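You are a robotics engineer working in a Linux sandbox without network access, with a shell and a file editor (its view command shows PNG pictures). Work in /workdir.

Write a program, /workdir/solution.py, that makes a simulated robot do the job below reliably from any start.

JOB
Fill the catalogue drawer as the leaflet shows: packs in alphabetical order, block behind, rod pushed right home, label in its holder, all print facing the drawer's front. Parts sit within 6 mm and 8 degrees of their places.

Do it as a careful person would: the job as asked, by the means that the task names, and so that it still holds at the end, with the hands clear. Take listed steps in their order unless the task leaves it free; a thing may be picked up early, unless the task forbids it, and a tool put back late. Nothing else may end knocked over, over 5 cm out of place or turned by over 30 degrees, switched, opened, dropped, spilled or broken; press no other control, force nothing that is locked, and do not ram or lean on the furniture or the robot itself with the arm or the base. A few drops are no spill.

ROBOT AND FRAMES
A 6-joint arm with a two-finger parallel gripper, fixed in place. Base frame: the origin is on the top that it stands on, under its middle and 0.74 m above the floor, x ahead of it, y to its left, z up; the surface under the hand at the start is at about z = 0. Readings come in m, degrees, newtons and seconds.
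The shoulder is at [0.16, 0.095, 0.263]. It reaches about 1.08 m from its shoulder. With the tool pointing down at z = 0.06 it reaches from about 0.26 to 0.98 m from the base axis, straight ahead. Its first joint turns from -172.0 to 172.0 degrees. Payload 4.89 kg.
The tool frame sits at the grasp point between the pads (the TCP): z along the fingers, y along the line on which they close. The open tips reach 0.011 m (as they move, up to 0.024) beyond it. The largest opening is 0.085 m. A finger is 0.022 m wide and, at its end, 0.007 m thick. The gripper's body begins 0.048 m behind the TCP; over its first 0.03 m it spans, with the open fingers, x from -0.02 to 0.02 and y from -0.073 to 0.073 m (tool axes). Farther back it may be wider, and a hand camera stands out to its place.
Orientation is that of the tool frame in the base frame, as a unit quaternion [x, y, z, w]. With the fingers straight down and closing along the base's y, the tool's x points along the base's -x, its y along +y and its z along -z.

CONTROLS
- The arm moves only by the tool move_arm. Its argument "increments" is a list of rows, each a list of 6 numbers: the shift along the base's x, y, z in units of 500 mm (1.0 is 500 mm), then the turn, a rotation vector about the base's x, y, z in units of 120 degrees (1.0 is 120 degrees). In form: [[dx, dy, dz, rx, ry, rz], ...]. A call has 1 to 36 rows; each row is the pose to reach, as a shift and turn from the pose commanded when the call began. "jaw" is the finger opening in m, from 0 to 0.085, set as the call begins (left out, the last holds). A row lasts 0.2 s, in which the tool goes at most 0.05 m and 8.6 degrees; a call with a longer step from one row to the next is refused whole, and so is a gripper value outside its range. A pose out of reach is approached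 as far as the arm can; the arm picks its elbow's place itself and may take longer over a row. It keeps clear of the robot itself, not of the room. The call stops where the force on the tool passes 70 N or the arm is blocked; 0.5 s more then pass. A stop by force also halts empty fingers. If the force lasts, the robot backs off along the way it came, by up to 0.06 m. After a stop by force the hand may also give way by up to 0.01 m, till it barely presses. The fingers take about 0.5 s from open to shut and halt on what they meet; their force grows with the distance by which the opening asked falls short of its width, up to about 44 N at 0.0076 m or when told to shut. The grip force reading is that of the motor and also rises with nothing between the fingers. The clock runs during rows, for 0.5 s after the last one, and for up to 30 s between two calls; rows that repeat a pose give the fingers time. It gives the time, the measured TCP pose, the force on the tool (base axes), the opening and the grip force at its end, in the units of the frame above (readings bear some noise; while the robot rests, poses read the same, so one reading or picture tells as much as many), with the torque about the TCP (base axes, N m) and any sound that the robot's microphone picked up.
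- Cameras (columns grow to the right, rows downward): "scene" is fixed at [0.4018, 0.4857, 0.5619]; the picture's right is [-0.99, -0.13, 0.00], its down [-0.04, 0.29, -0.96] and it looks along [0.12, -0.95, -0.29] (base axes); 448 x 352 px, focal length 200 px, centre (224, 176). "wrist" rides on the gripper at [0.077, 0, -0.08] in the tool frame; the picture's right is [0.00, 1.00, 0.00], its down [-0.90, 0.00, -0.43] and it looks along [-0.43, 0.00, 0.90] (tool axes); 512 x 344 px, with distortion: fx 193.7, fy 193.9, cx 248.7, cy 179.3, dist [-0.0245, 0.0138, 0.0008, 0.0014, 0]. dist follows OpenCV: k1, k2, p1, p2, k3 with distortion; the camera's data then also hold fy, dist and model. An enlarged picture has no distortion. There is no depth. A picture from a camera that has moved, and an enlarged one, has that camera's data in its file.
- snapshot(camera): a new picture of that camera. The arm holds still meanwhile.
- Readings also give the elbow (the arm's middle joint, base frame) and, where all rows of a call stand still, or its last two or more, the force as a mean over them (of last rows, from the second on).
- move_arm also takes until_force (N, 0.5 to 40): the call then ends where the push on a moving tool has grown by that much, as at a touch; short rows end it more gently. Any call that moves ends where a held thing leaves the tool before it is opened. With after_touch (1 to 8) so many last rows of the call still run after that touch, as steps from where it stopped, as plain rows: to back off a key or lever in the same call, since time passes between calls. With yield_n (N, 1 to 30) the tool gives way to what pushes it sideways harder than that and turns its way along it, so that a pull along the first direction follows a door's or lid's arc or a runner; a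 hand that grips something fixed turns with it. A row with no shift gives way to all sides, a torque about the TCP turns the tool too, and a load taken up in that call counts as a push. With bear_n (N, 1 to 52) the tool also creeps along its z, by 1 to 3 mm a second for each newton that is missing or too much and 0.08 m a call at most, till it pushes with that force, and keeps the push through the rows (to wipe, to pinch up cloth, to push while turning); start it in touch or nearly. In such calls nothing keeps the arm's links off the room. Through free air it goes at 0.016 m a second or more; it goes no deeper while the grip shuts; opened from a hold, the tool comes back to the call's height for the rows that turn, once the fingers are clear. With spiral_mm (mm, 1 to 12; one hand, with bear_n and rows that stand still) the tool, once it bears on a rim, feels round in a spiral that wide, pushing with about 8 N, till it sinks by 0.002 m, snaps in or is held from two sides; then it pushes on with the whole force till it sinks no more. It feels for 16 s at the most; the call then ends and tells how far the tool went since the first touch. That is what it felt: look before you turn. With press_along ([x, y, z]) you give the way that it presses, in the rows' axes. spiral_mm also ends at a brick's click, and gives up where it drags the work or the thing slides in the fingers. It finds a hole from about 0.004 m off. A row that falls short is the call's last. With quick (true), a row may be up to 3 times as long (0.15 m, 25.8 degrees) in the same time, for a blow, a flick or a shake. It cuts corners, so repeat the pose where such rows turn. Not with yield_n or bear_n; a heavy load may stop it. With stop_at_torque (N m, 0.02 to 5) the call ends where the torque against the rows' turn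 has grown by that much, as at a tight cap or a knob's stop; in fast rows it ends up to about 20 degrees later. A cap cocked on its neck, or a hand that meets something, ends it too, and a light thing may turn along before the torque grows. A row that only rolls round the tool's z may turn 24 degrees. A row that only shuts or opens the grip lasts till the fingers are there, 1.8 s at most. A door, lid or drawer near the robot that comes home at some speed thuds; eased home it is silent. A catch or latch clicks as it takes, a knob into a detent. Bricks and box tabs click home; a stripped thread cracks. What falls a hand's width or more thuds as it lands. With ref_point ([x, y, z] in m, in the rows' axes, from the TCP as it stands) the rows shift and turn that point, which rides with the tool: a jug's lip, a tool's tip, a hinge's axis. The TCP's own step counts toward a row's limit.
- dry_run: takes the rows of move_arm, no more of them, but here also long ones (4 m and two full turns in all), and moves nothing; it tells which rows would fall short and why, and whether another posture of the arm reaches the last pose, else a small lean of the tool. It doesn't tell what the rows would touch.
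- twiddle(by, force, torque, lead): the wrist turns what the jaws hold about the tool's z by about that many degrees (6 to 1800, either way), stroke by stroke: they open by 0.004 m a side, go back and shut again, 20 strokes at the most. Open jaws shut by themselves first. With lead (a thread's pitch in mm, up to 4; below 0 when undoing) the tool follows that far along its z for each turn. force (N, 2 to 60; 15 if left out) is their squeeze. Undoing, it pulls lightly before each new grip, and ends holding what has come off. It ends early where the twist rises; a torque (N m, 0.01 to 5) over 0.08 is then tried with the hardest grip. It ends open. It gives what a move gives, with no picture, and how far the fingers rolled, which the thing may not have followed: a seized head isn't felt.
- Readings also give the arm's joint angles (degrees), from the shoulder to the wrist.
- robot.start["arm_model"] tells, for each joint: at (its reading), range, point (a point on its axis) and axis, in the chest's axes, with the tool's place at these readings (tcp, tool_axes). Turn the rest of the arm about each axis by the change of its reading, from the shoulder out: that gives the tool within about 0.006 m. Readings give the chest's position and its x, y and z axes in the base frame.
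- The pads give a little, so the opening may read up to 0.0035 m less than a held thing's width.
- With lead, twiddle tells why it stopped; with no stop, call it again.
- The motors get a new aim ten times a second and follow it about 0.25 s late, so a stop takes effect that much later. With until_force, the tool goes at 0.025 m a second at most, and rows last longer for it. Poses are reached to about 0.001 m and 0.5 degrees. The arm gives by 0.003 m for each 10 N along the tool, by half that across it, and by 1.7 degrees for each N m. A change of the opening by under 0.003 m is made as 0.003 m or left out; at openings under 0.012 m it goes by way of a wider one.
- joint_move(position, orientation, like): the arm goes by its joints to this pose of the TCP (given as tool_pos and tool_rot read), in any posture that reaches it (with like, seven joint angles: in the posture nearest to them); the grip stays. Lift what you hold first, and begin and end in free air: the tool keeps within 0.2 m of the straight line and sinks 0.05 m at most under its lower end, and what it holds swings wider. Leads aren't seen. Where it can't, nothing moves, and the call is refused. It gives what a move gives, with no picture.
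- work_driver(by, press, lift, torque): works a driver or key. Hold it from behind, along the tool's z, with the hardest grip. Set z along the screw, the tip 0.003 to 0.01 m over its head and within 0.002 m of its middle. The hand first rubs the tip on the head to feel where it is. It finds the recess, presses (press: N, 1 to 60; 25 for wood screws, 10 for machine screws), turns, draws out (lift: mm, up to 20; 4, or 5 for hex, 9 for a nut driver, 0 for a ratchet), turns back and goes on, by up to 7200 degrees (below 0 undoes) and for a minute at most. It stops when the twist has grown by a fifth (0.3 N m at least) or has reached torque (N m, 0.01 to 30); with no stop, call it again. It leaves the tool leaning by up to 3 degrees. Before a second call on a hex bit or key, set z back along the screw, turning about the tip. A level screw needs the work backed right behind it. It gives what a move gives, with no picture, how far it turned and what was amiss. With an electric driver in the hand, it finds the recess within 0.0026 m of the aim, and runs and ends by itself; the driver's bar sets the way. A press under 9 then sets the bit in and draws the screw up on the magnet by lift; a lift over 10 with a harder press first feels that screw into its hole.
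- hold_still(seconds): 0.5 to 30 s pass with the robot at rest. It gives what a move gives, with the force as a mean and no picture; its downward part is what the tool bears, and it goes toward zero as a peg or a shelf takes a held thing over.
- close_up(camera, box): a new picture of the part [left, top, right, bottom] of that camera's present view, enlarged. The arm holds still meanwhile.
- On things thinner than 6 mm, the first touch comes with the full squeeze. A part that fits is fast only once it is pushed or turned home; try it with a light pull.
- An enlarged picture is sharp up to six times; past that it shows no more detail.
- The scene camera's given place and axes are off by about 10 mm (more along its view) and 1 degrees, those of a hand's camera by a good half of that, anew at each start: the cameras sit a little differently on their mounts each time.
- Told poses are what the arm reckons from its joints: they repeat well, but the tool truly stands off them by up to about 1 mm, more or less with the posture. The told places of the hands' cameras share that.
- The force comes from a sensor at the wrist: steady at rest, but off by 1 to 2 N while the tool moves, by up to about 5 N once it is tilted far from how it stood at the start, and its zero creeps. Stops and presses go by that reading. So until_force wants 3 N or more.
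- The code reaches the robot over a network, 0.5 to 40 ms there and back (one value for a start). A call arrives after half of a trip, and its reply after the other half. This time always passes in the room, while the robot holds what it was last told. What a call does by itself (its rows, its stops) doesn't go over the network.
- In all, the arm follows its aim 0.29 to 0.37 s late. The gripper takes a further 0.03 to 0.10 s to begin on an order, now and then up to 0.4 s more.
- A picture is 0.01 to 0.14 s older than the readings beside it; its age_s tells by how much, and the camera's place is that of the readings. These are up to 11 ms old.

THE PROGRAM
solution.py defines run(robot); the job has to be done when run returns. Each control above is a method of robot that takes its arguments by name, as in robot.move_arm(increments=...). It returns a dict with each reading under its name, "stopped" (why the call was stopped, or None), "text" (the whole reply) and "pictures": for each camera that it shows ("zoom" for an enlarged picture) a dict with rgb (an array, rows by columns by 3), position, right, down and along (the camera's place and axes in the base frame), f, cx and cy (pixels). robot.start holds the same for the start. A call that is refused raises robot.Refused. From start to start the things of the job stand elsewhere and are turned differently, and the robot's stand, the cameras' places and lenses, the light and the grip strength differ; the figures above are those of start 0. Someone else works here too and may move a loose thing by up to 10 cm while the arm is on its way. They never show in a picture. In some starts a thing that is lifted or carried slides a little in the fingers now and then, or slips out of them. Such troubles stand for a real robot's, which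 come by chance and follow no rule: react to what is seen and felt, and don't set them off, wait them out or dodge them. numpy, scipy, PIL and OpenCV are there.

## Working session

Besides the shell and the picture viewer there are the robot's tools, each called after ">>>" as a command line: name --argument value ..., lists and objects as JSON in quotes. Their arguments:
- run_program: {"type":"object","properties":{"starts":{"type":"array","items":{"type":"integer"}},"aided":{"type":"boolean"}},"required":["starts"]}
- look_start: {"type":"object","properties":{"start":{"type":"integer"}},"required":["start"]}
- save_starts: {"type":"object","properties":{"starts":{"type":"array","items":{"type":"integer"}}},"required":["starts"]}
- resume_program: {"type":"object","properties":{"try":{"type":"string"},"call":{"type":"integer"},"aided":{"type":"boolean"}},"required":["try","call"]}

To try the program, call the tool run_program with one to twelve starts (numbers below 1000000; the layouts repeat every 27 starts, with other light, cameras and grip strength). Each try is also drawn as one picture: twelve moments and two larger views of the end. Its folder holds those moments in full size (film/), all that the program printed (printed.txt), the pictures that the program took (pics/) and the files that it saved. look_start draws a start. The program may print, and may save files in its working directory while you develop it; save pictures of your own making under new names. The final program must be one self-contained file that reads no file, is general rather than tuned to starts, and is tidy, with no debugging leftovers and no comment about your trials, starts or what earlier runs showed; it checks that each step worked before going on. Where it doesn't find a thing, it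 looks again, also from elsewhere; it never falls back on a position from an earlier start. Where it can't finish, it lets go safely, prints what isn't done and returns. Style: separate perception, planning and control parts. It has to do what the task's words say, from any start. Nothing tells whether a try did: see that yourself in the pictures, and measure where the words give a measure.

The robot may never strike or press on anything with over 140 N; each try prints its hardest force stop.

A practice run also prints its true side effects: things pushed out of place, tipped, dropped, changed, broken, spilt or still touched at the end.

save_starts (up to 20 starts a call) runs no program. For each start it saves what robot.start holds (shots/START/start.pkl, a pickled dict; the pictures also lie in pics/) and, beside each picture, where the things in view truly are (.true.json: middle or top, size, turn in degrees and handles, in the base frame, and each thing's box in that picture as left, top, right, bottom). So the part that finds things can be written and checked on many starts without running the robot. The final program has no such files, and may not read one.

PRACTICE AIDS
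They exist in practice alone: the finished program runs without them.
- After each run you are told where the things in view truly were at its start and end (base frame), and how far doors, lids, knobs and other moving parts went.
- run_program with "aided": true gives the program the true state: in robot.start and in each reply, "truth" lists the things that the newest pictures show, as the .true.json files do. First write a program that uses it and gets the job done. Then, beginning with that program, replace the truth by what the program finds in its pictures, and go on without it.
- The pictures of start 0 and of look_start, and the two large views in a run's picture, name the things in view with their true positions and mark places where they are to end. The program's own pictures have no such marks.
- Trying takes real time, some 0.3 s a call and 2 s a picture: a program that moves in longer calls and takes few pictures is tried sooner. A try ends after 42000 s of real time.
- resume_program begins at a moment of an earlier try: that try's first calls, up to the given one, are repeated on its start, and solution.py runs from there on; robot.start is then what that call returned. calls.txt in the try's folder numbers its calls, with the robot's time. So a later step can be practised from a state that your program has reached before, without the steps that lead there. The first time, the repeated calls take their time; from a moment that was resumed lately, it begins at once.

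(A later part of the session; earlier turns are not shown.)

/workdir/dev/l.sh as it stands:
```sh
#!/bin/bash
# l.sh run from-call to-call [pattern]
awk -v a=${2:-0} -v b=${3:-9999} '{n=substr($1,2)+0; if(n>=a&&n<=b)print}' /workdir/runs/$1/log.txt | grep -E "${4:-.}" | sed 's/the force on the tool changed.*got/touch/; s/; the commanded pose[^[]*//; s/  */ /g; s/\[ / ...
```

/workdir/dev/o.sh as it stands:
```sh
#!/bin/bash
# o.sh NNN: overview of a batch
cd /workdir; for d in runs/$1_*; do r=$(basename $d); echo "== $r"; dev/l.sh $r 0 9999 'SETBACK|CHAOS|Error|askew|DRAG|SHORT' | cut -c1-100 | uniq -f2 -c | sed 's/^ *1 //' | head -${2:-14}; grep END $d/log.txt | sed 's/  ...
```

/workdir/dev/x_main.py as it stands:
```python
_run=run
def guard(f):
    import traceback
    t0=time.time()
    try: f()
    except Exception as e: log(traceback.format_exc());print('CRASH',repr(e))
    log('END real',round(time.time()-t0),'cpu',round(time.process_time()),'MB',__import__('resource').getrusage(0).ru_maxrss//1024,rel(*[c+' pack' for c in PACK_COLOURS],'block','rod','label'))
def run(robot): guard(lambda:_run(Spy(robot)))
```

>>> run_program --starts '[159,160,161,170,173,179,180,181]' --aided true

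```text
start 159: the program ran to its end; ended at 1668 s after 722 calls; force stops 0; side effects: none; picture: runs/064_start159/film.png
truly, at the start (base frame, m): oak catalogue drawer middle [0.223, 0.496, 0.048], turned 118.0 degrees; red card pack middle [0.292, 0.285, 0.046], turned -64.0 degrees; yellow card pack middle [0.125, 0.869, 0.046], turned -57.0 degrees; green card pack middle [0.395, 0.622, 0.046], turned -77.0 degrees; blue card pack middle [0.178, 0.739, 0.046], turned 151.0 degrees; purple card pack middle [0.256, 0.939, 0.046], turned -110.0 degrees; follower block middle [0.287, 0.731, 0.048], turned -71.0 degrees; brass card rod middle [0.041, 0.21, 0.02], turned 35.0 degrees; drawer label middle [0.417, 0.13, 0.022], turned -61.0 degrees
truly, at the end (base frame, m): oak catalogue drawer middle [0.215, 0.489, 0.048], turned 132.0 degrees; red card pack middle [0.25, 0.52, 0.052], turned 132.0 degrees; yellow card pack middle [0.231, 0.505, 0.052], turned 132.0 degrees; green card pack middle [0.214, 0.487, 0.052], turned 132.0 degrees; blue card pack middle [0.196, 0.472, 0.052], turned 132.0 degrees; purple card pack middle [0.174, 0.453, 0.052], turned 132.0 degrees; follower block middle [0.156, 0.436, 0.054], turned 132.0 degrees; brass card rod middle [0.215, 0.489, 0.017], turned 132.0 degrees; drawer label middle [0.275, 0.543, 0.081], turned 132.0 degrees; catalogue leaflet middle [0.558, 0.487, 0.133], turned -95.0 degrees
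The drawer is filled.

start 160: the program ran to its end; ended at 797 s after 453 calls; force stops 0; side effects: none; picture: runs/064_start160/film.png
truly, at the start (base frame, m): oak catalogue drawer middle [0.319, 0.449, 0.048], turned -123.0 degrees; red card pack middle [0.289, 0.169, 0.046], turned -115.0 degrees; yellow card pack middle [0.099, 0.885, 0.046], turned -106.0 degrees; green card pack middle [0.43, 0.741, 0.046], turned -108.0 degrees; blue card pack middle [0.147, 0.712, 0.046], turned -57.0 degrees; purple card pack middle [0.244, 0.867, 0.046], turned 106.0 degrees; follower block middle [0.328, 0.636, 0.048], turned -175.0 degrees; brass card rod middle [0.106, 0.282, 0.02], turned -23.0 degrees; drawer label middle [0.453, 0.141, 0.022], turned -110.0 degrees; rod rest middle [0.106, 0.281, 0.012], turned -113.0 degrees
truly, at the end (base frame, m): oak catalogue drawer middle [0.321, 0.447, 0.048], turned -123.0 degrees; red card pack middle [0.283, 0.473, 0.052], turned -123.0 degrees; yellow card pack middle [0.302, 0.459, 0.052], turned -123.0 degrees; green card pack middle [0.323, 0.447, 0.052], turned -123.0 degrees; blue card pack middle [0.348, 0.431, 0.052], turned -123.0 degrees; purple card pack middle [0.367, 0.417, 0.052], turned -123.0 degrees; follower block middle [0.388, 0.404, 0.054], turned -123.0 degrees; brass card rod middle [0.322, 0.447, 0.017], turned -123.0 degrees; drawer label middle [0.254, 0.491, 0.081], turned -123.0 degrees; rod rest middle [0.106, 0.281, 0.012], turned -114.0 degrees; catalogue leaflet middle [0.58, 0.407, 0.133], turned -93.0 degrees
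The drawer is filled.

start 161: the program ran to its end; ended at 2326 s after 983 calls; force stops 0; side effects: none; picture: runs/064_start161/film.png
truly, at the start (base frame, m): oak catalogue drawer middle [0.527, -0.287, 0.048], turned 83.0 degrees; red card pack middle [0.269, -0.359, 0.046], turned 149.0 degrees; yellow card pack middle [0.946, -0.189, 0.046], turned 174.0 degrees; green card pack middle [0.747, -0.414, 0.046], turned -152.0 degrees; blue card pack middle [0.749, -0.098, 0.046], turned -141.0 degrees; purple card pack middle [0.957, -0.334, 0.046], turned -172.0 degrees; follower block middle [0.783, -0.313, 0.048], turned 173.0 degrees; brass card rod middle [0.306, -0.149, 0.02], turned -88.0 degrees; drawer label middle [0.115, -0.339, 0.022], turned 179.0 degrees; rod rest middle [0.306, -0.149, 0.012], turned -178.0 degrees
truly, at the end (base frame, m): oak catalogue drawer middle [0.525, -0.286, 0.048], turned 83.0 degrees; red card pack middle [0.571, -0.291, 0.052], turned 83.0 degrees; yellow card pack middle [0.547, -0.288, 0.052], turned 83.0 degrees; green card pack middle [0.522, -0.286, 0.052], turned 83.0 degrees; blue card pack middle [0.498, -0.283, 0.052], turned 83.0 degrees; purple card pack middle [0.473, -0.28, 0.052], turned 83.0 degrees; follower block middle [0.449, -0.277, 0.054], turned -97.0 degrees; brass card rod middle [0.524, -0.286, 0.017], turned 83.0 degrees; drawer label middle [0.604, -0.296, 0.081], turned 83.0 degrees; catalogue leaflet middle [0.591, -0.61, 0.133], turned -177.0 degrees; rod rest middle [0.306, -0.148, 0.012], turned -178.0 degrees
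The drawer is filled.

start 170: the program ran to its end; ended at 663 s after 367 calls; force stops 0; side effects: none; picture: runs/064_start170/film.png
truly, at the start (base frame, m): oak catalogue drawer middle [0.57, -0.305, 0.048], turned -153.0 degrees; red card pack middle [0.261, -0.335, 0.046], turned -85.0 degrees; yellow card pack middle [0.801, -0.155, 0.046], turned 170.0 degrees; green card pack middle [0.776, -0.409, 0.046], turned -5.0 degrees; blue card pack middle [0.727, -0.097, 0.046], turned -177.0 degrees; purple card pack middle [0.924, -0.263, 0.046], turned 88.0 degrees; follower block middle [0.809, -0.294, 0.048], turned 145.0 degrees; brass card rod middle [0.208, -0.181, 0.02], turned -120.0 degrees; drawer label middle [0.142, -0.287, 0.022], turned 166.0 degrees; slotted label stand middle [0.142, -0.287, 0.007], turned 166.0 degrees; catalogue leaflet middle [0.541, -0.594, 0.133], turned -179.0 degrees; rod rest middle [0.207, -0.18, 0.012], turned 150.0 degrees
truly, at the end (base frame, m): oak catalogue drawer middle [0.57, -0.306, 0.048], turned -153.0 degrees; red card pack middle [0.552, -0.266, 0.052], turned -153.0 degrees; yellow card pack middle [0.561, -0.289, 0.052], turned -153.0 degrees; green card pack middle [0.573, -0.31, 0.052], turned -153.0 degrees; blue card pack middle [0.582, -0.332, 0.052], turned -153.0 degrees; purple card pack middle [0.596, -0.355, 0.052], turned -153.0 degrees; follower block middle [0.606, -0.376, 0.054], turned -153.0 degrees; brass card rod middle [0.57, -0.306, 0.017], turned -154.0 degrees; drawer label middle [0.534, -0.234, 0.081], turned -153.0 degrees; rod rest middle [0.208, -0.18, 0.012], turned 150.0 degrees; catalogue leaflet middle [0.541, -0.594, 0.133], turned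 -179.0 degrees
The drawer is filled.

start 173: the program ran to its end; ended at 660 s after 416 calls; force stops 0; side effects: none; picture: runs/064_start173/film.png
truly, at the start (base frame, m): oak catalogue drawer middle [0.25, 0.454, 0.048], turned -15.0 degrees; red card pack middle [0.323, 0.242, 0.046], turned 81.0 degrees; yellow card pack middle [0.106, 0.777, 0.046], turned -86.0 degrees; green card pack middle [0.451, 0.697, 0.046], turned -98.0 degrees; blue card pack middle [0.188, 0.721, 0.046], turned -71.0 degrees; purple card pack middle [0.353, 0.869, 0.046], turned 93.0 degrees; follower block middle [0.351, 0.719, 0.048], turned -85.0 degrees; brass card rod middle [0.247, 0.148, 0.02], turned 2.0 degrees; drawer label middle [0.341, 0.056, 0.022], turned -119.0 degrees; slotted label stand middle [0.341, 0.056, 0.007], turned -119.0 degrees; rod rest middle [0.247, 0.148, 0.012], turned -88.0 degrees
truly, at the end (base frame, m): oak catalogue drawer middle [0.251, 0.459, 0.048], turned 14.0 degrees; red card pack middle [0.262, 0.414, 0.052], turned 14.0 degrees; yellow card pack middle [0.257, 0.438, 0.052], turned 14.0 degrees; green card pack middle [0.25, 0.461, 0.052], turned 14.0 degrees; blue card pack middle [0.246, 0.485, 0.052], turned 14.0 degrees; purple card pack middle [0.237, 0.513, 0.052], turned 14.0 degrees; follower block middle [0.232, 0.536, 0.054], turned 14.0 degrees; drawer label middle [0.341, 0.056, 0.022], turned -119.0 degrees; slotted label stand middle [0.341, 0.056, 0.007], turned -119.0 degrees; rod rest middle [0.247, 0.148, 0.012], turned -88.0 degrees
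Gave up because the label is not where it was. Not done: fitting the label, putting the drawer back, the last check.

start 179: the program ran to its end; ended at 5529 s after 2069 calls; force stops 0; side effects: none; picture: runs/064_start179/film.png
truly, at the start (base frame, m): oak catalogue drawer middle [0.526, -0.225, 0.048], turned 149.0 degrees; red card pack middle [0.339, -0.411, 0.046], turned 9.0 degrees; yellow card pack middle [0.881, -0.141, 0.046], turned -44.0 degrees; green card pack middle [0.681, -0.408, 0.046], turned -3.0 degrees; blue card pack middle [0.734, -0.234, 0.046], turned 174.0 degrees; purple card pack middle [0.839, -0.393, 0.046], turned 156.0 degrees; follower block middle [0.753, -0.303, 0.048], turned -6.0 degrees; brass card rod middle [0.179, -0.223, 0.005], turned 91.0 degrees; drawer label middle [0.165, -0.292, 0.022], turned -150.0 degrees; rod rest middle [0.25, -0.18, 0.012], turned 180.0 degrees; catalogue leaflet middle [0.553, -0.581, 0.133], turned -177.0 degrees
truly, at the end (base frame, m): oak catalogue drawer middle [0.525, -0.226, 0.048], turned 149.0 degrees; red card pack middle [0.549, -0.186, 0.052], turned 149.0 degrees; yellow card pack middle [0.537, -0.207, 0.052], turned 149.0 degrees; green card pack middle [0.524, -0.228, 0.052], turned 149.0 degrees; blue card pack middle [0.512, -0.248, 0.052], turned 149.0 degrees; purple card pack middle [0.496, -0.273, 0.052], turned 149.0 degrees; follower block middle [0.484, -0.294, 0.054], turned 149.0 degrees; drawer label middle [0.165, -0.292, 0.022], turned -150.0 degrees; catalogue leaflet middle [0.553, -0.581, 0.133], turned -177.0 degrees; rod rest middle [0.25, -0.18, 0.012], turned 180.0 degrees; slotted label stand middle [0.165,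 -0.292, 0.007], turned -150.0 degrees
Gave up because the label is not where it was. Not done: fitting the label, putting the drawer back, the last check.

start 180: the program ran to its end; ended at 763 s after 442 calls; force stops 0; side effects: none; picture: runs/064_start180/film.png
truly, at the start (base frame, m): oak catalogue drawer middle [0.251, 0.447, 0.048], turned -24.0 degrees; red card pack middle [0.433, 0.291, 0.046], turned 87.0 degrees; yellow card pack middle [0.09, 0.767, 0.046], turned -94.0 degrees; green card pack middle [0.377, 0.703, 0.046], turned -106.0 degrees; blue card pack middle [0.192, 0.661, 0.046], turned -85.0 degrees; purple card pack middle [0.374, 0.92, 0.046], turned -91.0 degrees; follower block middle [0.266, 0.666, 0.048], turned -74.0 degrees; brass card rod middle [0.166, 0.217, 0.02], turned -37.0 degrees; drawer label middle [0.405, 0.102, 0.022], turned -113.0 degrees; slotted label stand middle [0.405, 0.102, 0.007], turned -113.0 degrees; rod rest middle [0.166, 0.217, 0.012], turned -127.0 degrees
truly, at the end (base frame, m): oak catalogue drawer middle [0.25, 0.446, 0.048], turned -24.0 degrees; red card pack middle [0.231, 0.405, 0.052], turned -23.0 degrees; yellow card pack middle [0.242, 0.427, 0.052], turned -23.0 degrees; green card pack middle [0.251, 0.449, 0.052], turned -23.0 degrees; blue card pack middle [0.261, 0.47, 0.052], turned -23.0 degrees; purple card pack middle [0.269, 0.493, 0.052], turned -23.0 degrees; follower block middle [0.279, 0.515, 0.054], turned 157.0 degrees; brass card rod middle [0.25, 0.447, 0.017], turned -24.0 degrees; drawer label middle [0.218, 0.373, 0.081], turned -24.0 degrees; rod rest middle [0.165, 0.218, 0.012], turned -127.0 degrees; slotted label stand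 middle [0.404, 0.102, 0.007], turned -112.0 degrees
The drawer is filled.

start 181: the program ran to its end; ended at 644 s after 363 calls; force stops 0; side effects: none; picture: runs/064_start181/film.png
truly, at the start (base frame, m): oak catalogue drawer middle [0.553, -0.212, 0.048], turned -25.0 degrees; red card pack middle [0.304, -0.304, 0.046], turned 177.0 degrees; yellow card pack middle [0.913, -0.105, 0.046], turned 163.0 degrees; green card pack middle [0.758, -0.42, 0.046], turned -48.0 degrees; blue card pack middle [0.816, -0.228, 0.046], turned 169.0 degrees; purple card pack middle [0.906, -0.444, 0.046], turned 12.0 degrees; follower block middle [0.786, -0.307, 0.048], turned -180.0 degrees; brass card rod middle [0.275, -0.077, 0.02], turned -53.0 degrees; drawer label middle [0.187, -0.38, 0.022], turned -165.0 degrees; rod rest middle [0.274, -0.078, 0.012], turned -143.0 degrees
truly, at the end (base frame, m): oak catalogue drawer middle [0.553, -0.211, 0.048], turned -39.0 degrees; red card pack middle [0.524, -0.248, 0.052], turned -39.0 degrees; yellow card pack middle [0.538, -0.229, 0.052], turned -39.0 degrees; green card pack middle [0.553, -0.21, 0.052], turned -39.0 degrees; blue card pack middle [0.569, -0.191, 0.052], turned -39.0 degrees; purple card pack middle [0.587, -0.169, 0.052], turned -39.0 degrees; follower block middle [0.602, -0.15, 0.054], turned 141.0 degrees; brass card rod middle [0.553, -0.21, 0.017], turned -39.0 degrees; drawer label middle [0.503, -0.273, 0.081], turned -39.0 degrees; catalogue leaflet middle [0.458, -0.575, 0.133], turned -174.0 degrees; slotted label stand middle [0.187, -0.38, 0.007], turned -165.0 degrees
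The drawer is filled.
```

```bash
cd /workdir && dev/o.sh 064 12 2>&1 | cut -c1-230
```

```text
== 064_start159
[356 625] askew at [180. 460. 120.]
[365 665] askew at [160. 500. 120.]
[408 750] askew at [230. -90. 120.]
[418 794] askew at [200. 460. 120.]
[427 835] askew at [200. -110. 120.]
[470 923] askew at [200. -120. 120.]
[479 962] askew at [200. -130. 120.]
[488 1003] askew at [240. -90. 120.]
[488 1003] SETBACK the label is not to be found
[505 1059] askew at [190. -150. 100.]
[520 1102] askew at [190. -120. 110.]
[532 1144] askew at [220. -120. 120.]
[722 1668] END real 2219 cpu 1029 MB 529 R[-0.4 30.9 52. ] R[1.2 55.1 52. ] R[-0.8 79.8 52. ] R[0.1 103.2 52. ] R[0.7 132.3 52. ] R[0.1 157. 54. ] R[-0. 77.7 17. ] y0.0 t3 R[-0. -3. 81.]
== 064_start160
[123 196] SETBACK the green pack slipped out of the fingers
[453 797] END real 669 cpu 78 MB 301 R[-1.1 31.7 52. ] R[0.3 55.2 52. ] R[-1.1 79.4 52. ] R[-1.3 109.1 52. ] R[0.1 132.6 52. ] R[-0.4 157.3 54. ] R[-0.5 78.5 17. ] y0.0 t3 R[-0.4 -2.5 81. ]
== 064_start161
[157 251] SETBACK the blue pack slipped out of the fingers
[229 374] SETBACK the block slipped out of the fingers
[394 665] askew at [490. -320. 120.]
[400 702] SETBACK the label's print is not to be seen
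[425 739] askew at [330. 130. 120.]
[440 785] askew at [500. -310. 120.]
[449 827] askew at [490. -260. 120.]
[493 917] askew at [510. -270. 120.]
[502 958] askew at [510. -250. 120.]
[511 998] askew at [490. -330. 120.]
[558 1089] askew at [510. -270. 120.]
[567 1128] askew at [510. -250. 120.]
[983 2326] END real 3000 cpu 1547 MB 524 R[0.6 31.4 52. ] R[0.7 55.6 52. ] R[-0.4 80.7 52. ] R[-0.3 104.9 52. ] R[-0.4 130. 52. ] R[-0.3 154.2 54. ] y-180.0 t0 R[-0.1 78.7 17. ] y0.0 t2 R[-0.3 -1.9 81. ]
== 064_start170
[367 662] END real 557 cpu 67 MB 314 R[-2.1 33.9 52. ] R[0.3 58.5 52. ] R[-0.9 82.6 52. ] R[1.1 106.3 52. ] R[-0.9 133.2 52. ] R[-0.3 156.4 54. ] R[0. 77.7 17. ] y-1.0 t1 R[-0.6 -2.8 81. ]
== 064_start173
     12 [317 564] SETBACK the label is not where it was
[416 660] END real 564 cpu 64 MB 303 R[-0.2 31.4 52. ] R[0.7 55.9 52. ] R[-0.5 79.9 52. ] R[1.4 104.1 52. ] R[-0.5 133.5 52. ] R[0.2 157. 54. ] R[0.2 78.7 17. ] R[-10.2 -335.1 22. ] y-133.0 t0
== 064_start179
[72 101] askew at [240. -270. 120.]
[390 676] askew at [610. 90. 120.]
[399 715] askew at [690. 80. 120.]
[432 788] askew at [220. 130. 120.]
[451 845] askew at [520. -260. 120.]
[460 886] askew at [510. -240. 120.]
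[469 928] askew at [290. 120. 120.]
[514 1007] askew at [-40. -240. 70.]
[523 1049] askew at [530. -260. 110.]
[532 1092] askew at [500. -240. 120.]
[541 1132] askew at [540. -280. 110.]
[541 1132] SETBACK the label is not to be found
[2069 5528] END real 6881 cpu 4212 MB 546 R[0. 31.1 52. ] R[-0.5 55.2 52. ] R[-0.2 79.9 52. ] R[-0.2 103.3 52. ] R[0.7 132.9 52. ] R[0.1 157.1 54. ] R[-0.5 78.6 17. ] y0.0 t1 R[274.6 319.7 22. ] y61.0 t0
== 064_start180
[164 268] SETBACK the purple pack slipped out of the fingers
[268 450] SETBACK the rod slipped out of the fingers
[442 762] END real 649 cpu 71 MB 304 R[-0.7 32.5 52. ] y1.0 t0 R[0.4 57.1 52. ] y1.0 t0 R[-0.3 80.8 52. ] y1.0 t0 R[0.3 104.1 52. ] y1.0 t0 R[-1.8 128.4 52. ] y1.0 t0 R[-1.6 152.5 54. ] y-179.0 t0 R[-0.4 78.6 17. ] y0.0 t3 R[0.5 -
== 064_start181
[363 644] END real 563 cpu 57 MB 303 R[0.7 30.7 52. ] R[-0.3 54.3 52. ] R[-0.6 78.5 52. ] R[-0.2 103.3 52. ] R[-0. 131.7 52. ] R[-0.3 155.9 54. ] y-180.0 t0 R[-0.6 78.5 17. ] y0.0 t4 R[0.2 -1.9 81. ]
```

```bash
cd /workdir && ls && ls runs | tail -20 && wc -l src/*.py && cat dev/o.sh dev/l.sh dev/db.sh dev/build.sh
```

```text
dev
pics
runs
shots
solution.py
src
start0
057_start153
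057_start154
057_start155
057_start156
057_start157
057_start158
058_start156
059_start135
060_start135
061_start123
062_start123
063_start0
064_start159
064_start160
064_start161
064_start170
064_start173
064_start179
064_start180
064_start181
   122 src/a_head.py
   352 src/b_shapes.py
   469 src/c_vision.py
   545 src/d_plan.py
   388 src/e_control.py
   473 src/f_job.py
  2349 total
#!/bin/bash
# o.sh NNN: overview of a batch
cd /workdir; for d in runs/$1_*; do r=$(basename $d); echo "== $r"; dev/l.sh $r 0 9999 'SETBACK|CHAOS|Error|askew|DRAG|SHORT' | cut -c1-100 | uniq -f2 -c | sed 's/^ *1 //' | head -${2:-14}; grep END $d/log.txt | sed 's/ y0.0 t0//g; s/  */ /g; s/\[ /[/g'; done
#!/bin/bash
# l.sh run from-call to-call [pattern]
awk -v a=${2:-0} -v b=${3:-9999} '{n=substr($1,2)+0; if(n>=a&&n<=b)print}' /workdir/runs/$1/log.txt | grep -E "${4:-.}" | sed 's/the force on the tool changed.*got/touch/; s/; the commanded pose[^[]*//; s/  */ /g; s/\[ /[/g; s/stopped in //' | cut -c1-200
#!/bin/bash
cd /workdir; dev/build.sh dev/hooks.py dev/x_main.py "$@"; sed -i 's/range(15, -1, -1)/range(11, -1, -1)/' solution.py
#!/bin/bash
# build.sh [extra files]: no argument gives the clean program
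cd /workdir
if [ $# = 0 ]; then cat src/[a-z]_*.py | grep -v '#DEV' > solution.py; else cat src/[a-z]_*.py "$@" > solution.py; fi
python -c "import ast;ast.parse(open('solution.py').read())"
```

```bash
cd /workdir && cat src/a_head.py src/b_shapes.py
```

```text
"""Fill a catalogue drawer: five card packs, the follower block, the rod, the label.

Parts of this file: geometry, shapes, perception, planning, control, the job.
Lengths are in metres and angles in degrees; a pose is a 4 x 4 matrix.
"""
import contextlib
import copy
import functools
import itertools

import cv2
import numpy as np
from scipy.spatial import ConvexHull
from scipy.spatial.transform import Rotation

MM = 0.001
UP = np.array([0.0, 0.0, 1.0])


class Setback(Exception):
    """A step did not work; it may be tried again once the things in doubt have been found anew."""

    def __init__(self, reason, *in_doubt):
        super().__init__(reason)
        self.in_doubt = in_doubt


# ============================================================================
# Geometry
# ============================================================================

def frame(rotation=None, position=(0.0, 0.0, 0.0)):
    pose = np.eye(4)
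    if rotation is not None:
        pose[:3, :3] = rotation
    pose[:3, 3] = position
    return pose


def shift(x=0.0, y=0.0, z=0.0):
    return frame(position=(x, y, z))


def turn(axis, degrees):
    i, j = {"x": (1, 2), "y": (2, 0), "z": (0, 1)}[axis]
    c, s = np.cos(np.radians(degrees)), np.sin(np.radians(degrees))
    pose = np.eye(4)
    pose[i, i], pose[i, j], pose[j, i], pose[j, j] = c, -s, s, c
    return pose


def inverse(pose):
    return np.linalg.inv(pose)


def apply(pose, points):
    return np.asarray(points) @ pose[:3, :3].T + pose[:3, 3]


def from_twist(twist):
    """Pose of a shift (m) and a rotation vector (radians)."""
    return frame(cv2.Rodrigues(np.array(twist[3:], float))[0], twist[:3])


def to_twist(pose):
    return np.r_[pose[:3, 3], Rotation.from_matrix(pose[:3, :3]).as_rotvec()]


def adjoint(pose):
    """Carries a small twist from the pose's own frame to its parent's."""
    rotation = pose[:3, :3]
    lever = np.cross(np.eye(3), pose[:3, 3]) @ rotation
    return np.block([[rotation, lever], [np.zeros((3, 3)), rotation]])


def apart(first, second):
    """Distance and angle between two poses."""
    chord = np.linalg.norm(first[:3, :3] - second[:3, :3]) / np.sqrt(8)
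    return np.linalg.norm(first[:3, 3] - second[:3, 3]), 2 * np.degrees(np.arcsin(min(chord, 1.0)))


def blend(first, second, share):
    twist = to_twist(inverse(first) @ second)
    return first @ from_twist(twist * share)


def bearing(vector):
    return np.degrees(np.arctan2(vector[1], vector[0]))


def wrap(degrees):
    return (degrees + 180.0) % 360.0 - 180.0


def unit(vector):
    return np.asarray(vector) / (np.linalg.norm(vector, axis=-1, keepdims=True) + 1e-12)


def about(pivot, move):
    """The move, carried out in the pivot's frame."""
    return pivot @ move @ inverse(pivot)


def upright(pose):
    """The pose set level on the table."""
    return shift(*pose[:2, 3]) @ turn("z", bearing(pose[:3, 0]))


DOWN = turn("y", 180)


class Boxes:
    """Solid boxes, given as pairs of a pose and the (low, high) corners of boxes in it."""

    def __init__(self, solids):
        self.backs = np.array([inverse(pose @ frame(position=box.mean(0))) for pose, boxes in solids for box in boxes])
        self.halves = np.vstack([(boxes[:, 1] - boxes[:, 0]) / 2 for _, boxes in solids])

    def distances(self, points):
        """From each point to the nearest box; below zero inside it."""
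        beyond = np.abs(self.backs[:, :3, :3] @ points.T + self.backs[:, :3, 3:]) - self.halves[..., None]
        return (np.sqrt((beyond.clip(0) ** 2).sum(1)) + beyond.max(1).clip(None, 0)).min(0)


# ============================================================================
# Shapes. Drawn in millimetres: x is the long side, print faces -y, z is up.
# ============================================================================

class Shape:
    """Solid boxes, outline points and coloured surface spots of a rigid thing."""

    def __init__(self, spacing):
        self.spacing = spacing
        self.solids = np.zeros((0, 2, 3))
        self.points, self.tangents = np.zeros((0, 3)), np.zeros((0, 3))
        self.radii, self.glossy = np.zeros(0), np.zeros(0, bool)
        self.spots, self.materials, self.is_sheet = np.zeros((0, 3)), [], False

    def line(self, start, end, radii=(0, 0), glossy=False, spacing=None):
        start, end = np.array(start, float), np.array(end, float)
        count = max(1, round(np.linalg.norm(end - start) / (spacing or self.spacing)))
        share = (np.arange(count) + 0.5) / count
        self.points = np.vstack([self.points, (start + np.outer(share, end - start)) * MM])
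        self.tangents = np.vstack([self.tangents, np.tile(unit(end - start), (count, 1))])
        self.radii = np.r_[self.radii, (radii[0] + share * (radii[1] - radii[0])) * MM]
        self.glossy = np.r_[self.glossy, np.full(count, glossy)]

    def path(self, *corners, **style):
        for start, end in zip(corners, corners[1:]):
            self.line(start, end, **style)

    def solid(self, xs, ys, zs):
        self.solids = np.vstack([self.solids, [np.sort(np.array([xs, ys, zs], float)).T * MM]])
        return self

    def box(self, xs, ys, zs, **style):
        self.solid(xs, ys, zs)
        for i, j in itertools.product((0, 1), repeat=2):
            self.line((xs[0], ys[i], zs[j]), (xs[1], ys[i], zs[j]), **style)
            self.line((xs[i], ys[0], zs[j]), (xs[i], ys[1], zs[j]), **style)
            self.line((xs[i], ys[j], zs[0]), (xs[i], ys[j], zs[1]), **style)

    def ring(self, y, z, radius, count=10):
        angles = np.linspace(0, 2 * np.pi, count + 1)
        radius /= np.cos(np.pi / count)
        self.path(*[(radius * np.cos(a), y, z + radius * np.sin(a)) for a in angles], spacing=4 * radius)

    def barrel(self, start, end, first, last, spacing=None):
        """Both flanks of a round brass piece with these radii at its ends."""
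        for side in (-1, 1):
            self.line(start, end, (side * first, side * last), True, spacing)

    def paint(self, material, xs, ys, zs):
        spots = np.array(list(itertools.product(xs, ys, zs))) * MM
        self.spots = np.vstack([self.spots, spots])
        self.materials += [material] * len(spots)

    @property
    def corners(self):
        return np.array(list(itertools.product(*zip(self.solids[:, 0].min(0), self.solids[:, 1].max(0)))))

    @property
    def middle(self):
        return self.corners.mean(0)

    @property
    def radius(self):
        return np.linalg.norm(self.corners[0] - self.middle)


PACK_COLOURS = ("red", "yellow", "green", "blue", "purple")  # A-D, E-H, I-M, N-R, S-Z
PACK_THICKNESS, PACK_HEIGHT, BLOCK_HEIGHT = 24 * MM, 76 * MM, 96 * MM
FLOOR, INNER_FRONT, INNER_BACK, FRONT_HEIGHT = 6 * MM, 18 * MM, 169.3 * MM, 96 * MM
HOLE_HEIGHT, HOLDER_SEAT, HOLDER_MIDDLE = 17 * MM, 65 * MM, -1.85 * MM
ROD_HALF, KNOB_LENGTH, LABEL_WIDTH, LABEL_HEIGHT = 97 * MM, 18 * MM, 58 * MM, 32 * MM


def tab_place(rank):
    """The tab on the front cover steps to the right with the pack's rank in the alphabet."""
    return (25 * rank - 50) * MM


def pack_shape(rank):
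    shape, colour, tab = Shape(4), PACK_COLOURS[rank], tab_place(rank) / MM
    shape.box((-62.5, 62.5), (-12, 12), (0, 76))
    shape.solid((tab - 12.4, tab + 12.4), (-12, -9.8), (75, 92))
    for y in (-12, -9.8):
        shape.path((tab - 12.4, y, 76), (tab - 12.4, y, 92), (tab + 12.4, y, 92), (tab + 12.4, y, 76))
    for side in (-1, 1):
        y = side * 10.5
        shape.path((-62.5, y, 0), (-62.5, y, 76), (62.5, y, 76), (62.5, y, 0))
        shape.ring(side * 12, 11, 4, 8)
    for z in (27, 31):
        shape.path((-62.6, -12, z), (62.6, -12, z), (62.6, 12, z), (-62.6, 12, z), (-62.6, -12, z), spacing=8)
    shape.path((-27.7, -12, 38.7), (27.7, -12, 38.7), (27.7, -12, 68.8), (-27.7, -12, 68.8), (-27.7, -12, 38.7))
    shape.paint("cards", range(-56, 57, 14), (-4, 4), [76])
    shape.paint("cards", (-62.5, 62.5), [0], (15, 45, 65))
    shape.paint(colour, (-55, -40, 40, 55), (-12, 12), (15, 42, 55, 68))
    shape.paint(colour, (-24, 24), [12], (43, 50, 57, 64))
    shape.paint("paper", (-24, 24), [-12], (43, 50, 57, 64))
    shape.paint(colour, (tab - 6, tab + 6), [-9.8], (81, 87))
    return shape


def block_shape():
    shape = Shape(4)
    shape.box((-62.5, 62.5), (-12, 12), (0, 52))
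    shape.box((-15.8, 15.8), (-8.6, 8.6), (52, 95.6), glossy=True)
    shape.paint("walnut", (-55, -42, -28, 28, 42, 55), (-5, 5), [52])
    shape.paint("walnut", range(-54, 55, 27), (-12, 12), (20, 42))
    shape.paint("brass", (-9, 0, 9), [0], [96])
    shape.paint("brass", (-8, 8), (-9, 9), (62, 74, 86))
    shape.paint("brass", (-16, 16), [0], (62, 74, 86))
    return shape


def drawer_shape():
    """The origin is at the foot of the front's outer face."""
    shape = Shape(6)
    shape.box((-76, 76), (0, 18), (0, 96), spacing=4)
    shape.box((-65, 65), (169.3, 177.3), (0, 58))
    shape.solid((-66, 66), (17, 170), (0, 5.5))
    shape.path((-65, 18, 5.5), (65, 18, 5.5), (65, 169.3, 5.5), (-65, 169.3, 5.5), (-65, 18, 5.5), spacing=12)
    shape.box((-30, 30), (-5.4, 0), (61, 65))
    for side in (-1, 1):
        shape.box((side * 65, side * 72), (18, 177.3), (0, 58))
        shape.box((side * 30, side * 34), (-5.4, 0), (65, 95), spacing=4)
        shape.box((side * 25, side * 30), (-5.4, -3.7), (65, 94))
    shape.solid((-8, 8), (-22, -12), (40, 56))
    shape.ring(-19, 48, 10, 12)
    shape.ring(-0.2, 17, 7, 12)
    shape.ring(-0.2, 17, 3.15, 8)
    shape.paint("front", range(-66, 67, 12), [9], [96])
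    shape.paint("front", (-64, -48, 48, 64), [0], (25, 50, 75))
    shape.paint("front", (-50, -20, 20, 50), [18], (65, 85))
    shape.paint("oak", (-68.5, 68.5), range(30, 170, 25), [58])
    shape.paint("oak", range(-50, 51, 25), [173.3], [58])
    shape.paint("oak", (-35, 0, 35), (55, 95, 135), [6])
    shape.paint("brass", (-3, 3), [-17], [57.5])
    return shape


def rod_shape():
    """The point is at +x, the knob at -x."""
    shape = Shape(2.5)
    for wide, high in ((5.5, 5.5), (7.3, 3), (3, 7.3)):
        shape.solid((-95, -81), (-wide, wide), (-high, high))
    shape.solid((-97, -79), (-4, 4), (-4, 4))
    shape.solid((-79, 96.5), (-0.4, 0.4), (-0.4, 0.4))
    shape.barrel((-95, 0, 0), (-81, 0, 0), 8, 8, 1.2)
    shape.barrel((-76, 0, 0), (92, 0, 0), 2.36, 2.36, 3.5)
    shape.barrel((92, 0, 0), (97, 0, 0), 2.36, 0.75, 0.6)
    for x, radius in ((-97, 6), (-95, 8), (-81, 8), (-79, 6)):
        shape.path(*[(x, radius * np.cos(a), radius * np.sin(a)) for a in np.linspace(0, 2 * np.pi, 21)], glossy=True)
    shape.paint("brass", range(-70, 93, 12), [0], [0.5])
    shape.paint("brass", (-93, -90.5, -88, -85.5, -83), (-4.5, 4.5), [6])
    shape.paint("no brass", (83, 86, 89, 92), (-5.5, 5.5), [0])
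    return shape


def rest_shape():
    shape = Shape(4)
    shape.box((-70, 70), (-17, 17), (0, 6))
    for end in (-1, 1):
        shape.solid((end * 60, end * 67), (-9, 9), (6, 17.4))
        for side in (-1, 1):
            shape.box((end * 60, end * 67), (side * 3.2, side * 9), (6, 23))
    shape.paint("brown", range(-54, 55, 18), (-11, 11), [6])
    return shape


def label_shape():
    shape = Shape(2)
    shape.is_sheet = True
    shape.box((-29, 29), (-1, 1), (0, 32))
    shape.line((-29, -1, 26), (29, -1, 26))
    shape.paint("cards", range(-26, 27, 13), [0], [32])
    shape.paint("paper", (-26, 26), (-1, 1), (10, 15, 20))
    shape.paint("paper", range(-24, 25, 12), (-1, 1), (3.5, 23))
    shape.paint("paper", range(-24, 25, 8), [1], [29])
    shape.paint("red", range(-24, 25, 8), [-1], [29])
    return shape


def stand_shape():
    shape = Shape(3)
    shape.box((-24, 24), (-16, 16), (0, 5.5))
    for side in (-1, 1):
        shape.box((-24, 24), (side * 1.3, side * 9), (5.5, 12.7))
    shape.paint("brown", (-18, -6, 6, 18), (-12, 12), [5.5])
    shape.paint("brown", (-18, -6, 6, 18), (-6, 6), [12.7])
    return shape


def leaflet_shape():
    """The sheet lies in z = 0; the solid also stands for the easel under it."""
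    shape = Shape(12).solid((-210, 210), (0, 305), (-190, 0))
    shape.path((-210, 0, 0), (210, 0, 0), (210, 305, 0), (-210, 305, 0), (-210, 0, 0))
    shape.paint("paper", range(-200, 201, 50), (8, 85, 160, 240, 290), [0])
    return shape


def tip_reach(gap):
    """How far the fingertips stand beyond the TCP at this opening."""
    return np.sqrt(0.0571 ** 2 - (gap / 2 - 0.0058) ** 2) - 0.0328


def hand_shape(gap):
    """The gripper in the tool frame, with the edges of its pads."""
    shape, half, tip = Shape(1.5), gap / 2 / MM + 0.2, tip_reach(gap) / MM
    for side in (-1, 1):
        shape.solid((-11, 11), (side * half, side * (half + 6.7)), (tip - 37.5, tip))
        shape.solid((-8, 8), (side * (half + 6), side * (half + 15)), (tip - 45, tip - 5))
        shape.solid((-20, 20), (side * (half + 2), side * (half + 36)), (-75, tip - 38))
        shape.solid((-20, 20), (side * min(half + 2, half / 2 + 4), side * 74), (-90, tip - 55))
        shape.line((-11, side * half, tip - 36), (-11, side * half, tip - 4))
        shape.line((-8, side * half, tip - 0.2), (8, side * half, tip - 0.2), spacing=0.8)
        shape.line((11, side * (half + 1.55), tip - 30), (11, side * (half + 1.55), tip - 4))
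        shape.line((11, side * (half + 6.7), tip - 30), (11, side * (half + 6.7), tip - 4))
    return shape.solid((-20, 20), (-30, 30), (-90, -57))


FLAT = (shift(z=12 * MM) @ turn("x", 90), shift(z=12 * MM) @ turn("x", -90))
ON_END = (shift(z=62.5 * MM) @ turn("y", 90), shift(z=62.5 * MM) @ turn("y", -90))
FACE_UP, FACE_DOWN = shift(z=MM) @ turn("x", -90), shift(z=MM) @ turn("x", 90)
ALL_SLANTS = tuple(turn("x", lean) @ turn("z", spin) for lean in range(0, 181, 18) for spin in
                   np.linspace(0, 360, max(1, 4 * round(5 * np.sin(np.radians(lean)))), endpoint=False))


def half_turns(height):
    return tuple(about(shift(z=height / 2), turn(axis, 180)) for axis in "xyz")


class Thing:
    """A named thing, and where it was last seen.

    stances and fallen are the ways in which it rests on the table, slants those in which it may
    lie against something; lookalikes are the turns that leave most of its outline as it is.
    """

    def __init__(self, name, shape, marks, stances=(np.eye(4),), fallen=(), slants=(), lookalikes=(), enough=0.4):
        self.name, self.shape, self.marks, self.stances, self.fallen = name, shape, marks, stances, fallen
        self.slants, self.lookalikes, self.enough = slants, lookalikes, enough
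        self.pose = self.holder = self.lost_at = None

    @property
    def middle(self):
        return apply(self.pose, self.shape.middle)

    @property
    def is_in_holder(self):
        if self.holder is None or self.holder.pose is None:
            return False
        distance, angle = apart(self.pose, self.holder.pose @ self.stances[0])
        return distance < 8 * MM and abs(angle - 90) > 85

    def lose(self):
        """Forgets the pose, all but the place on the table."""
        if self.pose is not None:
            self.lost_at, self.pose = self.middle * (1, 1, 0), None


class World:
    """Everything on the table that the job is about."""

    def __init__(self):
        self.drawer = Thing("drawer", drawer_shape(), ("front", "oak"), enough=0.3)
        self.packs = [Thing(f"{colour} pack", pack_shape(rank), (colour, colour, "cards"), fallen=FLAT + ON_END,
                            slants=ALL_SLANTS, lookalikes=half_turns(PACK_HEIGHT))
                      for rank, colour in enumerate(PACK_COLOURS)]
        self.block = Thing("block", block_shape(), ("walnut", "brass"), fallen=(FLAT[0], ON_END[0]), slants=ALL_SLANTS)
        self.rod = Thing("rod", rod_shape(), ("brass",), (shift(z=20 * MM), shift(z=5.3 * MM) @ turn("y", 1.85)),
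                         slants=[turn("y", pitch) for pitch in range(-48, 49, 6)], enough=0.33)
        self.rest = Thing("rod rest", rest_shape(), ("brown",))
        self.label = Thing("label", label_shape(), ("paper",), (shift(z=6 * MM), FACE_UP),
                           (FACE_DOWN, np.eye(4), half_turns(LABEL_HEIGHT)[0]), ALL_SLANTS)
        self.stand = Thing("label stand", stand_shape(), ("brown",))
        self.leaflet = Thing("leaflet", leaflet_shape(), ("paper", "paper", "walnut"), (turn("x", 60),))
        self.plinth = Thing("robot stand", Shape(10).solid((-153, 153), (-218, 132), (83, 104)), ())
        self.plinth.shape.solid((-5, 125), (-65, 65), (100, 330))
        self.plinth.pose = np.eye(4)
        self.loose = [*self.packs, self.block, self.rest, self.rod, self.stand, self.label]
        self.things = [self.drawer, self.leaflet, self.plinth, *self.loose]
        self.rod.holder, self.label.holder = self.rest, self.stand
        self.filed, self.table = [], None

    @property
    def rod_depth(self):
        """How far the rod's point is past the face of the drawer's front."""
        return apply(inverse(self.drawer.pose) @ self.rod.pose, (ROD_HALF, 0, 0))[1]

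    def put(self, thing, pose):
        """Notes a new pose; the drawer takes its contents along."""
        if thing is self.drawer:
            for part in self.filed:
                part.pose = pose @ inverse(thing.pose) @ part.pose
        thing.pose = pose

    def with_(self, thing):
        """The thing and those that it lies in or holds."""
        for group in ([self.drawer, *self.filed], [self.rod, self.rest], [self.label, self.stand]):
            if thing in group:
                return group
        return [thing]

    def loose_near(self, place):
        return [thing for thing in self.loose if thing.pose is not None and thing not in self.filed
                and np.linalg.norm(thing.middle - place) < thing.shape.radius + 0.11]

    def solids(self, *but):
        return [(thing.pose, thing.shape.solids) for thing in self.things
                if thing.pose is not None and thing not in but]

    def figure(self, thing):
        """The thing's shape and the solids that may hide it; the drawer's contents count as its own."""
        contents, shape = self.filed if thing is self.drawer else [], copy.copy(thing.shape)
        for part in contents:
            boxes = np.sort(apply(inverse(thing.pose) @ part.pose, part.shape.solids), axis=1)
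            shape.solids = np.vstack([shape.solids, boxes])
        return shape, self.solids(thing, *contents)

    def bounds(self):
        """The pole on the robot's stand, a ceiling for the arm, and the wall behind the leaflet."""
        bounds = [(np.eye(4), np.array([[[-0.095, -0.175, 0], [-0.085, -0.165, 1.5]], [[-2, -2, 0.92], [2, 2, 2]]]))]
        if self.leaflet.pose is not None:
            bounds.append((upright(self.leaflet.pose), np.array([[[-2, 0.19, 0], [2, 0.6, 2]]])))
        return bounds

    def in_work_area(self, places, margin=0.2):
        """Before the arm and in its reach, round the things of the job, and neither on nor behind the leaflet."""
        inside = (np.linalg.norm(places[..., :2], axis=-1) < 1.2) & (places[..., 0] > -0.12)
        if self.drawer.pose is not None:
            inside &= np.linalg.norm(places - self.drawer.middle, axis=-1) < 0.75
        if self.leaflet.pose is not None:
            local = apply(inverse(upright(self.leaflet.pose)), places)
            inside &= local[..., 1] < np.where(np.abs(local[..., 0]) < 0.22, -0.012, 0.15)
        if self.table is not None:
            inside &= (places[..., :2] @ self.table[:, :2].T + self.table[:, 2]).max(-1) < margin
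        return inside

    def mark_table(self):
        """The table is known to reach at least as far as things stand on it."""
        self.table = ConvexHull([thing.middle[:2] for thing in self.things if thing.pose is not None]).equations

    def is_plausible(self, thing, pose):
        """The leaflet faces the drawer; all else lies in the work area, on something and not inside it."""
        if thing is self.leaflet:
            return apply(inverse(upright(pose)), self.drawer.middle)[1] < 0
        points, others = apply(pose, thing.shape.points), Boxes(self.figure(thing)[1])
        gaps = others.distances(points) - np.abs(thing.shape.radii)
        core = others.distances(apply(pose, thing.shape.solids.mean(1)))[0]
        borne = points[:, 2].min() < 4.5 * MM or gaps.min() < 8 * MM or thing.holder and thing.holder.pose is None
        return (borne and np.mean(gaps < -0.5 * MM) < 0.2 and core > -2 * MM and points[:, 2].min() > -6 * MM
                and self.in_work_area(apply(pose, thing.shape.middle)))
```

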